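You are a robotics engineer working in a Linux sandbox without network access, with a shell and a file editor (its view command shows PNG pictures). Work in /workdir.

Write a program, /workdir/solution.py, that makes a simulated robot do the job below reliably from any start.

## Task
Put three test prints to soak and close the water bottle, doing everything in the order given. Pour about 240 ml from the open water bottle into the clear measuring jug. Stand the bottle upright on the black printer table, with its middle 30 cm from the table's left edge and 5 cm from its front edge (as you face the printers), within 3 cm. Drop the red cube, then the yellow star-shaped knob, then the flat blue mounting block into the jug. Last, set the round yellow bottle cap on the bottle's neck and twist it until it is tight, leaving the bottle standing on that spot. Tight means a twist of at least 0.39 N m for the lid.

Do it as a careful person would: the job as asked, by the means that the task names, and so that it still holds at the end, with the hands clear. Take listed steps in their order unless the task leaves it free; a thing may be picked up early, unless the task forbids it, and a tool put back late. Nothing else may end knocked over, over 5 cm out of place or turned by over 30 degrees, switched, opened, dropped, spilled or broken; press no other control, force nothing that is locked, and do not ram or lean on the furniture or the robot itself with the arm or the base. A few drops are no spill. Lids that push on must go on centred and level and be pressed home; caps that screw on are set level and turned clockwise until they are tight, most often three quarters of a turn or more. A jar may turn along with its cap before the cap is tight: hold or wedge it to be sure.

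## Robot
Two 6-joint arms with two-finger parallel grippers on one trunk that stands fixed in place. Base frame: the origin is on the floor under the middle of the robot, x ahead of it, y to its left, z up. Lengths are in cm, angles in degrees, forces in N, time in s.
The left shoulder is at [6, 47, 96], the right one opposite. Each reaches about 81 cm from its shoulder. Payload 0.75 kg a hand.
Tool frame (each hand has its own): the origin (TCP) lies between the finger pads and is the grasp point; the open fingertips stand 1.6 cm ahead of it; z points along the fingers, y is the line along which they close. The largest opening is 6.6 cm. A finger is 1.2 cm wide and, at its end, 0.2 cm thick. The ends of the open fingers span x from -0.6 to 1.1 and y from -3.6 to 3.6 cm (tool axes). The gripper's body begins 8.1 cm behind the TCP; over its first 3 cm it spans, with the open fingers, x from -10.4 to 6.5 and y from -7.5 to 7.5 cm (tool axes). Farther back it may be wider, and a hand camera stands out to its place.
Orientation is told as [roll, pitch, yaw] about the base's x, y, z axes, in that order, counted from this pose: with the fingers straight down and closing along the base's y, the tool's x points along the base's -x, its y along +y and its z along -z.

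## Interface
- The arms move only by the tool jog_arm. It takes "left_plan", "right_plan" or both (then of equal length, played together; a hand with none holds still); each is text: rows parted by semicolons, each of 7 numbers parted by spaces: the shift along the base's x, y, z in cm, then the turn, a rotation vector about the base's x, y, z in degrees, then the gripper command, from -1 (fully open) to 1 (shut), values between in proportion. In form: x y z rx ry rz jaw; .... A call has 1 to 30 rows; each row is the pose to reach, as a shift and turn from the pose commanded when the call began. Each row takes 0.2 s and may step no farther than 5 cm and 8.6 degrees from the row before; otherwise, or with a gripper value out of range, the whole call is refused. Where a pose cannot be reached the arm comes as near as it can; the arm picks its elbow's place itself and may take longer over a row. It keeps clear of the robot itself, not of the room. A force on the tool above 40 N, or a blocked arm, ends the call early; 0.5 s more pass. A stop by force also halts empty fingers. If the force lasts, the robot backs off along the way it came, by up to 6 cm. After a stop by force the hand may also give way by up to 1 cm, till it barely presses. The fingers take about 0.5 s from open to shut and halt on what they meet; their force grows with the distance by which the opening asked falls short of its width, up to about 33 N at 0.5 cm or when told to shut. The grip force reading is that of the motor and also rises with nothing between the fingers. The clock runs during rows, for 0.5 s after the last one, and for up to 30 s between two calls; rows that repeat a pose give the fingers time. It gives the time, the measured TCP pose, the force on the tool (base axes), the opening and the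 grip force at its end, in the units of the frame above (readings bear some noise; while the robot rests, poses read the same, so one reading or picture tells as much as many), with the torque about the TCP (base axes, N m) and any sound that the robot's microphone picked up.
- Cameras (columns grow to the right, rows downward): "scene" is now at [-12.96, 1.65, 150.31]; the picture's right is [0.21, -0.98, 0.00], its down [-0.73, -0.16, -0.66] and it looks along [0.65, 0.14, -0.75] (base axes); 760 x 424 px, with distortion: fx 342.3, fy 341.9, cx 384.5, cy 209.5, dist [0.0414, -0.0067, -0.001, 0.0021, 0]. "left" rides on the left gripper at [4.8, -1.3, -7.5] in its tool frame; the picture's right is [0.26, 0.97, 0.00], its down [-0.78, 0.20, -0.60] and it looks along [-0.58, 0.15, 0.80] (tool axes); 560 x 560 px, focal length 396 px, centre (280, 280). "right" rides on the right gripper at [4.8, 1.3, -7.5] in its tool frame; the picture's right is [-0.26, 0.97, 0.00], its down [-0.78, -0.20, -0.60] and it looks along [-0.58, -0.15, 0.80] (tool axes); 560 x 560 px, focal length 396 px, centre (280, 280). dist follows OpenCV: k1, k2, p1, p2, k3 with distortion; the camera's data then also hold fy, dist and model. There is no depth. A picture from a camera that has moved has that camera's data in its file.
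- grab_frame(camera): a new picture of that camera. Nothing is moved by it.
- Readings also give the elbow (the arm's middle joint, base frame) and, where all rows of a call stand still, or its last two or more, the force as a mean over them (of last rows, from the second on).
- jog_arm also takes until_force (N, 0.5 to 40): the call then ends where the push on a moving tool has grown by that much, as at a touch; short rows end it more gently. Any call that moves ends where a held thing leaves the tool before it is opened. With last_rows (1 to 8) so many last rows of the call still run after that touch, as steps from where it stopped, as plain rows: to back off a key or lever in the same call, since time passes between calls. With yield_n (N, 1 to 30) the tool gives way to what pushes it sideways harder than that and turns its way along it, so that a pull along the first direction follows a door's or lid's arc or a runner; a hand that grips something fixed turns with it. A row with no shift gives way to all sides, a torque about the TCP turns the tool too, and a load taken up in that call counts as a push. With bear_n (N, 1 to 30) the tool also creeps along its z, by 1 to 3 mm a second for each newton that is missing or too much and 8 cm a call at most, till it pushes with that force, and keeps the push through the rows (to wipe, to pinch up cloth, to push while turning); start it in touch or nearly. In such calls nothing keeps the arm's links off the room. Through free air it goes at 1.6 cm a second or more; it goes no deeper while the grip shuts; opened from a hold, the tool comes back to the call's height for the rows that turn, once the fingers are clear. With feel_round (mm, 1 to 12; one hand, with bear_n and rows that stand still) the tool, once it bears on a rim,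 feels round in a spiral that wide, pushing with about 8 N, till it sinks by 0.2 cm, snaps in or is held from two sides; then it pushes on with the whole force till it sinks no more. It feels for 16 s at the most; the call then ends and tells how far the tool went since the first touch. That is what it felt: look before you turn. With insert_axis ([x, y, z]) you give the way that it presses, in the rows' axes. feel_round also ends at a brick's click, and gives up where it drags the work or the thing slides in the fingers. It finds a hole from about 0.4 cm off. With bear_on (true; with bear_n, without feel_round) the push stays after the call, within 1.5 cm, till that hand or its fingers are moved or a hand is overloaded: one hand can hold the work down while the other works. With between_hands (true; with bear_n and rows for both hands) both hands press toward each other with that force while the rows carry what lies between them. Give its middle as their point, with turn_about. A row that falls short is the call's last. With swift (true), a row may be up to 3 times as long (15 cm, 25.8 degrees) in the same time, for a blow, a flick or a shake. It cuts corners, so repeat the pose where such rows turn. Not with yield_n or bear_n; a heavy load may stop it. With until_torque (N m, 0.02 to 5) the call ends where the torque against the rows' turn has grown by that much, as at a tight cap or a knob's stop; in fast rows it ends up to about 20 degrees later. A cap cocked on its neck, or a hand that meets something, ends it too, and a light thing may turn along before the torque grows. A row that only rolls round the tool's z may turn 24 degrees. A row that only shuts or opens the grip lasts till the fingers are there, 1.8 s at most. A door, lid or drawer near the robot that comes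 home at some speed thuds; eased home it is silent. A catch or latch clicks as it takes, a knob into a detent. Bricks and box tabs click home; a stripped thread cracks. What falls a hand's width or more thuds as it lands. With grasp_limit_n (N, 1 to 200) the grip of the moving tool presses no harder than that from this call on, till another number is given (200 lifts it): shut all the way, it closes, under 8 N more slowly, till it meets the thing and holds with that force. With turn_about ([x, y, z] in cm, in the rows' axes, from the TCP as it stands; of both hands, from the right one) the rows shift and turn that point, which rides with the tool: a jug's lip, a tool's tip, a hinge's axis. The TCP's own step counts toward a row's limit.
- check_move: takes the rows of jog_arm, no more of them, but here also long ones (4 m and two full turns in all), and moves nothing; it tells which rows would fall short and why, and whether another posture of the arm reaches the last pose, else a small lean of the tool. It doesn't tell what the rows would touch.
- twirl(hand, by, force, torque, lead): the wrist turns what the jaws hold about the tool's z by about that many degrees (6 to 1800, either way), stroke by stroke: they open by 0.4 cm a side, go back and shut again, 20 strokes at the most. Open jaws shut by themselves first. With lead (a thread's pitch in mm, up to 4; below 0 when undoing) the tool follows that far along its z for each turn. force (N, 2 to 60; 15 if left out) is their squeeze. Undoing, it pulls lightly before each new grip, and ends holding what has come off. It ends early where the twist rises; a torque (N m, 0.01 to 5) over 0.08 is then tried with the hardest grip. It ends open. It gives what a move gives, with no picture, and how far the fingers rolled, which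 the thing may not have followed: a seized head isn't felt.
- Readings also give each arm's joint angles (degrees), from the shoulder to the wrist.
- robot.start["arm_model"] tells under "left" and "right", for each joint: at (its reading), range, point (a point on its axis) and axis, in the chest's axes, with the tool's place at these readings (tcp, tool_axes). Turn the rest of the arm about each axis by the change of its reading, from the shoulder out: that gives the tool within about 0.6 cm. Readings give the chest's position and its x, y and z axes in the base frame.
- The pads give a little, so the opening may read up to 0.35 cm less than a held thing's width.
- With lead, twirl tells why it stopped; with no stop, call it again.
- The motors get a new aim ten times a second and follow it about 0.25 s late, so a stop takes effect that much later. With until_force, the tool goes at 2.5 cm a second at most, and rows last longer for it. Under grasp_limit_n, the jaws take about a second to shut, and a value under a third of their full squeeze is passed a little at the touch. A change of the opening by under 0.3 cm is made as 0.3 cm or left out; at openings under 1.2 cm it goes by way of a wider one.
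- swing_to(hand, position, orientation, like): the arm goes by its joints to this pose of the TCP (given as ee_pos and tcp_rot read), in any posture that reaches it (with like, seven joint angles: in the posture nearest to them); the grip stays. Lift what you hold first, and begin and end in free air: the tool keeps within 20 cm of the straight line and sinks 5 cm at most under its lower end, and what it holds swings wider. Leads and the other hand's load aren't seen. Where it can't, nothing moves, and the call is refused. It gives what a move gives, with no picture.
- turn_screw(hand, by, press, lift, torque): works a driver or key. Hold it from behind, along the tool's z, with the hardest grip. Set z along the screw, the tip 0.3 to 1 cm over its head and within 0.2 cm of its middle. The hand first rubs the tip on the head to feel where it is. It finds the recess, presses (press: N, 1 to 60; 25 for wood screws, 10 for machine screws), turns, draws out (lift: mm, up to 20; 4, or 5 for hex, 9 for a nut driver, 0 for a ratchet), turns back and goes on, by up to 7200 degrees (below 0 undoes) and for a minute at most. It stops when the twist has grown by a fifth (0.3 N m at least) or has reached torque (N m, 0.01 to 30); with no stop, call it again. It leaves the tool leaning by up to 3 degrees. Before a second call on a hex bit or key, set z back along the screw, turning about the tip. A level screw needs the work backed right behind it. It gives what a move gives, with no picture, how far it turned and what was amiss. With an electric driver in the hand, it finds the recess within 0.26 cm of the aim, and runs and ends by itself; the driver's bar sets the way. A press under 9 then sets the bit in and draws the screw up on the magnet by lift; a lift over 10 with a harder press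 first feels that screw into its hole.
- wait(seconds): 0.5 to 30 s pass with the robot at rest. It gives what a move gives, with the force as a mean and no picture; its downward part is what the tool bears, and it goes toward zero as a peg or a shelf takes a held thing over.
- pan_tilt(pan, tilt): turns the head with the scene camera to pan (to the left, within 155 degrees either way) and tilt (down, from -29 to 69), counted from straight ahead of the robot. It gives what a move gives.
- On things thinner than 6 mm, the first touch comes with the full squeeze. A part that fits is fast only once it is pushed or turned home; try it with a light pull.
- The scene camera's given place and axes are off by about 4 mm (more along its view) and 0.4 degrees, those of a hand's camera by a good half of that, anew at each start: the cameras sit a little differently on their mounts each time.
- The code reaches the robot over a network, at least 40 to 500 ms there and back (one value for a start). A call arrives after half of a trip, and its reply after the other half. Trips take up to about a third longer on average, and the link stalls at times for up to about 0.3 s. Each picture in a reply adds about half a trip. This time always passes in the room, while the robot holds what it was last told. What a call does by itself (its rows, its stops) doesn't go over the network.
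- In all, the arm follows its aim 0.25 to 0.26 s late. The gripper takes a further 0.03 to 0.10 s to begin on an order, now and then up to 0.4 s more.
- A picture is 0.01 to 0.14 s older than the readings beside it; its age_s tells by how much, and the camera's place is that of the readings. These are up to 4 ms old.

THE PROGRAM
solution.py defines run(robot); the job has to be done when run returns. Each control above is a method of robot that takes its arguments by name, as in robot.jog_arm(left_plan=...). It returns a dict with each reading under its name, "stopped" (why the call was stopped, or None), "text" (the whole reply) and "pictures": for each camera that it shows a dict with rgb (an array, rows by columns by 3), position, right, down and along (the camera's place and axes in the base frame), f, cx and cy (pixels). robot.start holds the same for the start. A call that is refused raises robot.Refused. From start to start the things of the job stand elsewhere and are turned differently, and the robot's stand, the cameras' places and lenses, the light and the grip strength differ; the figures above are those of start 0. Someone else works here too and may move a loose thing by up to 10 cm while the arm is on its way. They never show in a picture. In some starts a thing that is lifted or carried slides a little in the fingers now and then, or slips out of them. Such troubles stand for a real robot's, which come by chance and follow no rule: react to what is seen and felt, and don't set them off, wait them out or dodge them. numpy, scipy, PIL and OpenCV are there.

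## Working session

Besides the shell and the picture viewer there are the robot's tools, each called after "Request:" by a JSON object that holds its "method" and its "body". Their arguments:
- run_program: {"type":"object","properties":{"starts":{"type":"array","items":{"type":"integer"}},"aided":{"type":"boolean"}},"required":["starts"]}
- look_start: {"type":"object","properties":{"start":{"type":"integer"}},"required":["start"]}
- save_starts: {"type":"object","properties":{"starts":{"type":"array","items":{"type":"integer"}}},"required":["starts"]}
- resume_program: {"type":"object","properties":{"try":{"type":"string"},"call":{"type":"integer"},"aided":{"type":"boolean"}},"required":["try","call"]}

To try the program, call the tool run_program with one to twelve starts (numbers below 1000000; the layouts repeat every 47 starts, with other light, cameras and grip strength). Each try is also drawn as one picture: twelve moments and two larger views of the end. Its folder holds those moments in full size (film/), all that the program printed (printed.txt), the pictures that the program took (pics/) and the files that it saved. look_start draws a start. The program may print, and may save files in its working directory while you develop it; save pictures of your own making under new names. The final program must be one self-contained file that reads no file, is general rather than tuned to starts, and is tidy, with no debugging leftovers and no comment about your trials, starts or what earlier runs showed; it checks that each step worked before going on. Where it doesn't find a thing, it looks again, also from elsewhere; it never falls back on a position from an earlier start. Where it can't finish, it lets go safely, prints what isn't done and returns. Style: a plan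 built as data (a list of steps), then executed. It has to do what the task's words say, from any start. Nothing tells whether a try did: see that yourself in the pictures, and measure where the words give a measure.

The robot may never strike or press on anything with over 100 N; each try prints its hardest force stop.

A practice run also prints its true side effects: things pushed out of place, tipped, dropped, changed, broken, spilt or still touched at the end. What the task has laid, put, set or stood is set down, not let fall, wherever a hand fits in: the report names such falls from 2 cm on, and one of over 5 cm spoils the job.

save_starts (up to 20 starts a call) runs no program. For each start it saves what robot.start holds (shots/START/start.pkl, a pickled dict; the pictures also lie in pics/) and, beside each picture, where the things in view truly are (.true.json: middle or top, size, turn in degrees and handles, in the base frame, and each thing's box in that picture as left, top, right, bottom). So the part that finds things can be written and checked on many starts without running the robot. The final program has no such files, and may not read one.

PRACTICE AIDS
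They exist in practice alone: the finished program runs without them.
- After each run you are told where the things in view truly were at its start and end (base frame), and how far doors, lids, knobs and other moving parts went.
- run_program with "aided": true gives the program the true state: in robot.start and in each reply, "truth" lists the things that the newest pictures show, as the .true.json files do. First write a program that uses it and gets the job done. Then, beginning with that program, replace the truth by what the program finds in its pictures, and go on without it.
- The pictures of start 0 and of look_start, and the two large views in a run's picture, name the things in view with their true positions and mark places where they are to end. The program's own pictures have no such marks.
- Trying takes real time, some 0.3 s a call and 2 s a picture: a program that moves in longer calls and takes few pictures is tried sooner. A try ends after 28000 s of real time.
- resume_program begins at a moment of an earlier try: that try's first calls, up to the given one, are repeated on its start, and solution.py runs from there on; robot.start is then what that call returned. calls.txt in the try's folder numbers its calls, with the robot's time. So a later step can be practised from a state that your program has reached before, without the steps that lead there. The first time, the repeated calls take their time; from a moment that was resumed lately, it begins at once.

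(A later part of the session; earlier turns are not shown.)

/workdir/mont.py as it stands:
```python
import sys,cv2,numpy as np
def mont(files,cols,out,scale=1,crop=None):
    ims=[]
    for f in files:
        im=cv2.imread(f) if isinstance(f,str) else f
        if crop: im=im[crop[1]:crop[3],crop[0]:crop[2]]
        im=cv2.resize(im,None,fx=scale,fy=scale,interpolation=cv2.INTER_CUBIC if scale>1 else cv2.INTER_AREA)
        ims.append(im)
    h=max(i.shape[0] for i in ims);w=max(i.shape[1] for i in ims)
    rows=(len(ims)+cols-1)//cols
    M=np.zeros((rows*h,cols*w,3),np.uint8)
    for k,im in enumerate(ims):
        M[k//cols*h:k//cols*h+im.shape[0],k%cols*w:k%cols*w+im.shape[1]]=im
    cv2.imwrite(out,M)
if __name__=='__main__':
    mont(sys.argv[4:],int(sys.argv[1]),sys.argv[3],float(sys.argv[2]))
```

View /workdir/m.png

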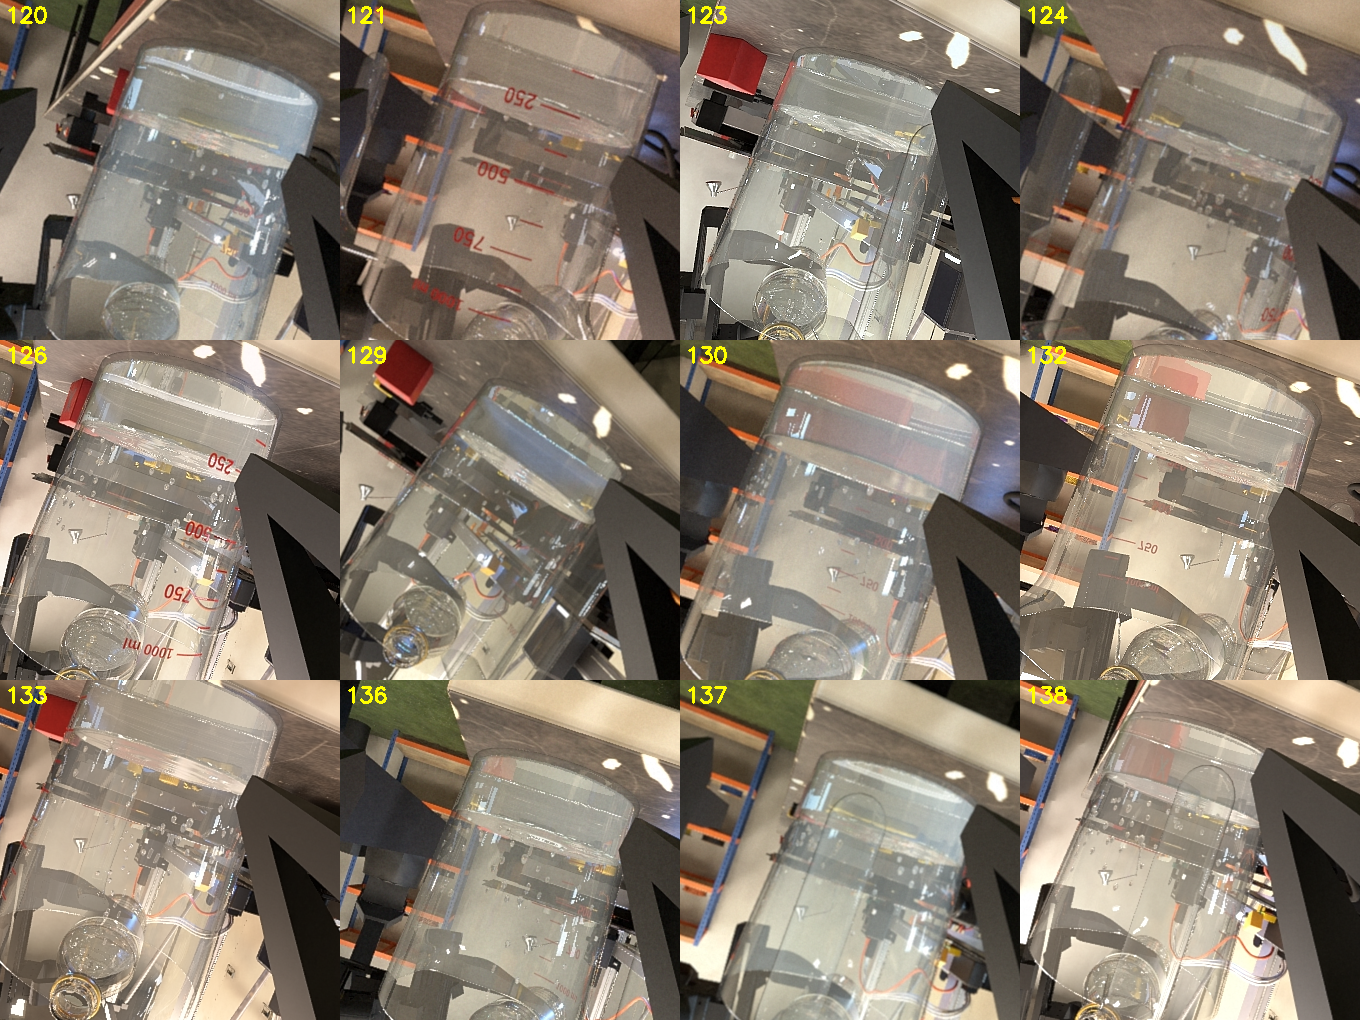

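```bash
cd /workdir; python3 - <<'E'
import cv2
from mont import mont
d='runs/046_start123/pics/';e='runs/046_start133/pics/'
def crop(f):return cv2.resize(cv2.imread(f)[150:310,280:440],(340,340),interpolation=cv2.INTER_CUBIC)
def sm(f):return cv2.resize(cv2.imread(f),(340,340),interpolation=cv2.INTER_AREA)
F=[(d+'005_scene.png',crop),(d+'107_scene.png',crop),(d+'189_scene.png',crop),(d+'108_left.png',sm)]+[(e+f'{n}_right.png',sm) for n in(121,125,131,171)]
I=[]
for f,g in F:
    im=g(f);cv2.putText(im,f[14:17]+' '+f.split('/')[-1],(5,20),0,.6,(0,255,255),2);I.append(im)
mont(I,4,'m2.png',1)
E
```

```text
(no output)
```

View /workdir/m2.png

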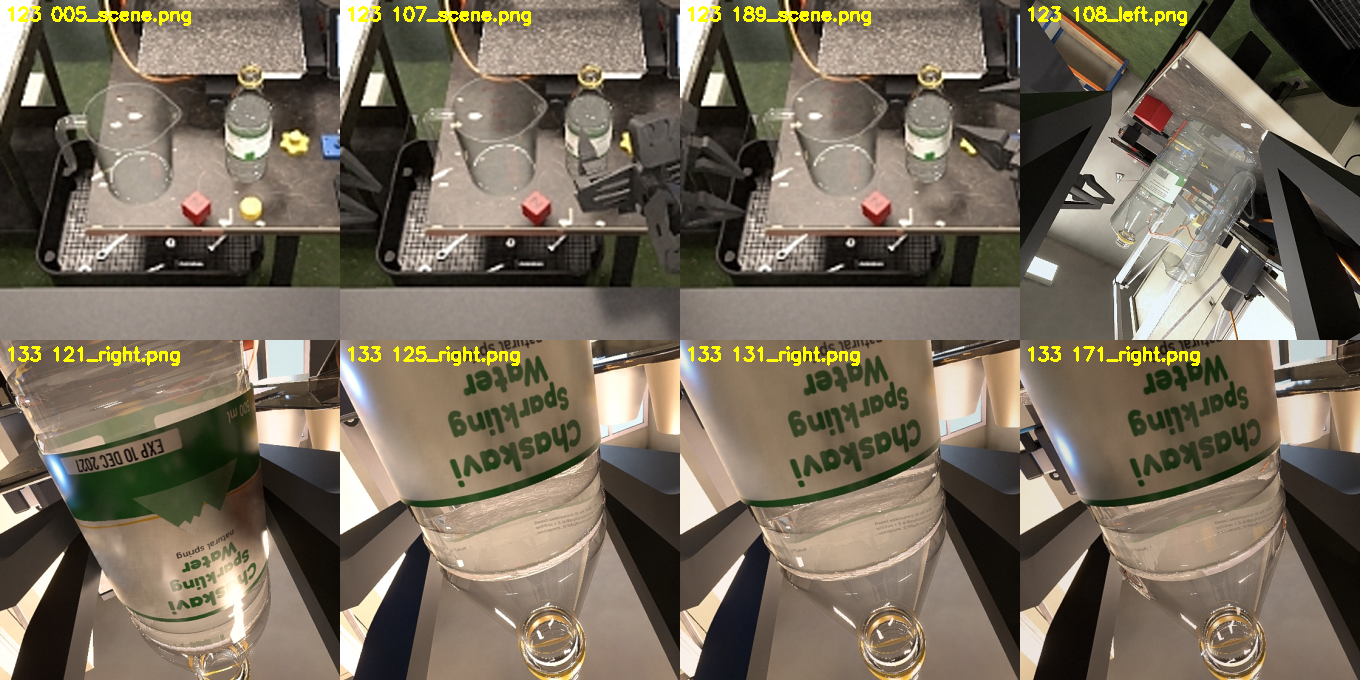

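```bash
cd /workdir; python3 - <<'E'
import cv2,numpy as np
from mont import mont
M=cv2.imread('m.png')
def z(x,y,w,h,a):
    R=cv2.getRotationMatrix2D((x,y),180+a,4.0);R[:,2]+=np.array([w/2-x,h/2-y])
    return cv2.warpAffine(M,R,(w,h),flags=cv2.INTER_CUBIC)
mont([z(550,125,560,560,17),z(205,480,560,560,17)],2,'m3.png',1)
E
grep -n -i 'open(\|pickle\|truth\|log(\|debug\|todo\|trial\b\|start [0-9]\|earlier' solution.py | cut -c1-130; echo; grep -n '#' solution.py | grep -v -- '-----' | cut -c1-150; tail -28 solution.py
```

```text
298:    def off_model(trial):
299:        poses = [model_pose(view, trial) for view in views]
774:        red, green, blue = np.moveaxis(np.log(cv2.GaussianBlur(view.rgb.astype(np.float32), (0, 0), 0.7) + 6), -1, 0)
932:        shades.append(np.ma.array(np.log(view.sample(view.rgb, pixels)[..., 0] + 6.0), mask=~view.sees(pixels)))
971:    before, after = (v.sample(np.log(cv2.GaussianBlur(v.rgb.astype(np.float32), (0, 0), 0.8) + 10), v.project(wall))
1000:    red = np.log(view.rgb[..., 0].astype(np.float32) + 10)

17:WATER = 240            # ml
18:BOTTLE_SPOT = 5, 30    # cm from the table's front edge and from its left edge
19:TIGHT = 0.39           # N m
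328:        # The unknowns besides the points: the views' poses, the table's height, the errors.
358:# How far off an arm may be: six joints, the camera's place and axes, the base's place and lean.
610:# Balls (x, y, z, radius) in the tool frame that enclose the shut fingers, and the rest of the hand.
724:                Box((5.5, -0.9, 3), (10.3, 0.9, 13.6), foot, heading),      # handle
725:                Box((-7.2, -1.5, 11.5), (-5.6, 1.5, 14.6), foot, heading)]  # spout
739:        ((21, -33.5, 8.2), (70, -6, 9.6)), ((29, -36, 0), (70, 0, 8.2)),      # small printer: bed, base
740:        ((20, -22, 0), (70, -12.5, 8.2)), ((18, -20.2, 0), (22, -15.5, 6.8)),  # its rail, belt knob and cable
741:        ((24, -48, 0), (70, -33, 8)), ((36, -200, 0), (70, 2, 70)),           # its display; both gantries
742:        ((0, -200, 0), (70, -57.5, 9.6)), ((27, -70, 0), (70, -52, 40)),      # large printer: bed, upright
743:        ((14, 14, -76), (80, 90, 2)), ((22, 22, 0), (80, 90, 30)),            # cart with the spool dryer
744:        ((1.4, -41.2, 0), (8.8, -36.4, 2)), ((5.3, -51.3, 0), (13.3, -41.3, 2.7)),      # other prints
745:        ((17.2, -39.8, 0), (18.3, -38.4, 0.5)), ((21.8, -22.7, 0), (23.8, -21.2, 0.6))]  # scraps of filament
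957:# What the bottle can hold (ml) at a tilt (degrees).
1007:    SLIDE = np.array([0.6, 0.02, 0.3, 2.5, 4, 1.5])    # a likely shift and turn in the tool frame
1060:# Hand poses (x, y, z, heading, dip, roll) from which the table is surveyed, and where the hands wait.
1069:# What the hands keep out of until the room is known.
1443:# A part to pinch a thing by: its size (length and width, or diameter alone), the height of the pinch, the height of
1444:# the surface that the fingertips stay above, how far off its middle and how aslant it may be taken, and its cost.
1452:# How the hand comes to a part: the direction in which the fingers close, counted from the part's own heading, their
1453:# dip and sideways lean, their play around it, and how far off its middle they are, across and along that direction.
1622:# The cap's way onto the neck: its tilt, how far short of the neck's axis and how far above the rim it is, cm a row.
                elif arm.held:
                    self.set_down(arm)
                arm.grip(MAX_OPENING)
                self.back_out(arm, 7)
                self.park(arm)


PLAN = [
    ("find the table and the things", Job.survey, ()),
    ("make room around the bottle's spot", Job.clear_cap, ()),
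    ("pour the water into the jug", Job.pour, (WATER,)),
    ("stand the bottle on its spot", Job.stand_bottle, ()),
    ("drop the red cube into the jug", Job.drop_in_jug, ("cube",)),
    ("drop the yellow knob into the jug", Job.drop_in_jug, ("knob",)),
    ("drop the blue mounting block into the jug", Job.drop_in_jug, ("mount",)),
    ("screw the cap on tight", Job.close_bottle, ()),
    ("leave the bottle on its spot", Job.leave_bottle_on_spot, ()),
]


def run(robot):
    job = Job(robot)
    for number, (words, step, arguments) in enumerate(PLAN):
        if not job.carry_out(step, arguments):
            job.let_go()
            print("not done:", "; ".join(words for words, _, _ in PLAN[number:]))
            return
    print("all steps are done")
```

View /workdir/m3.png

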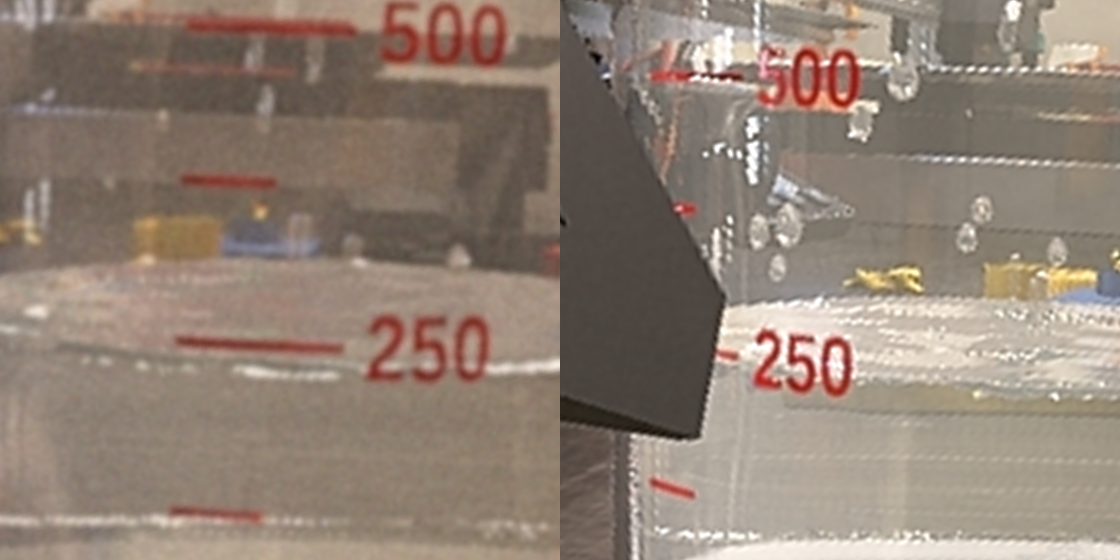

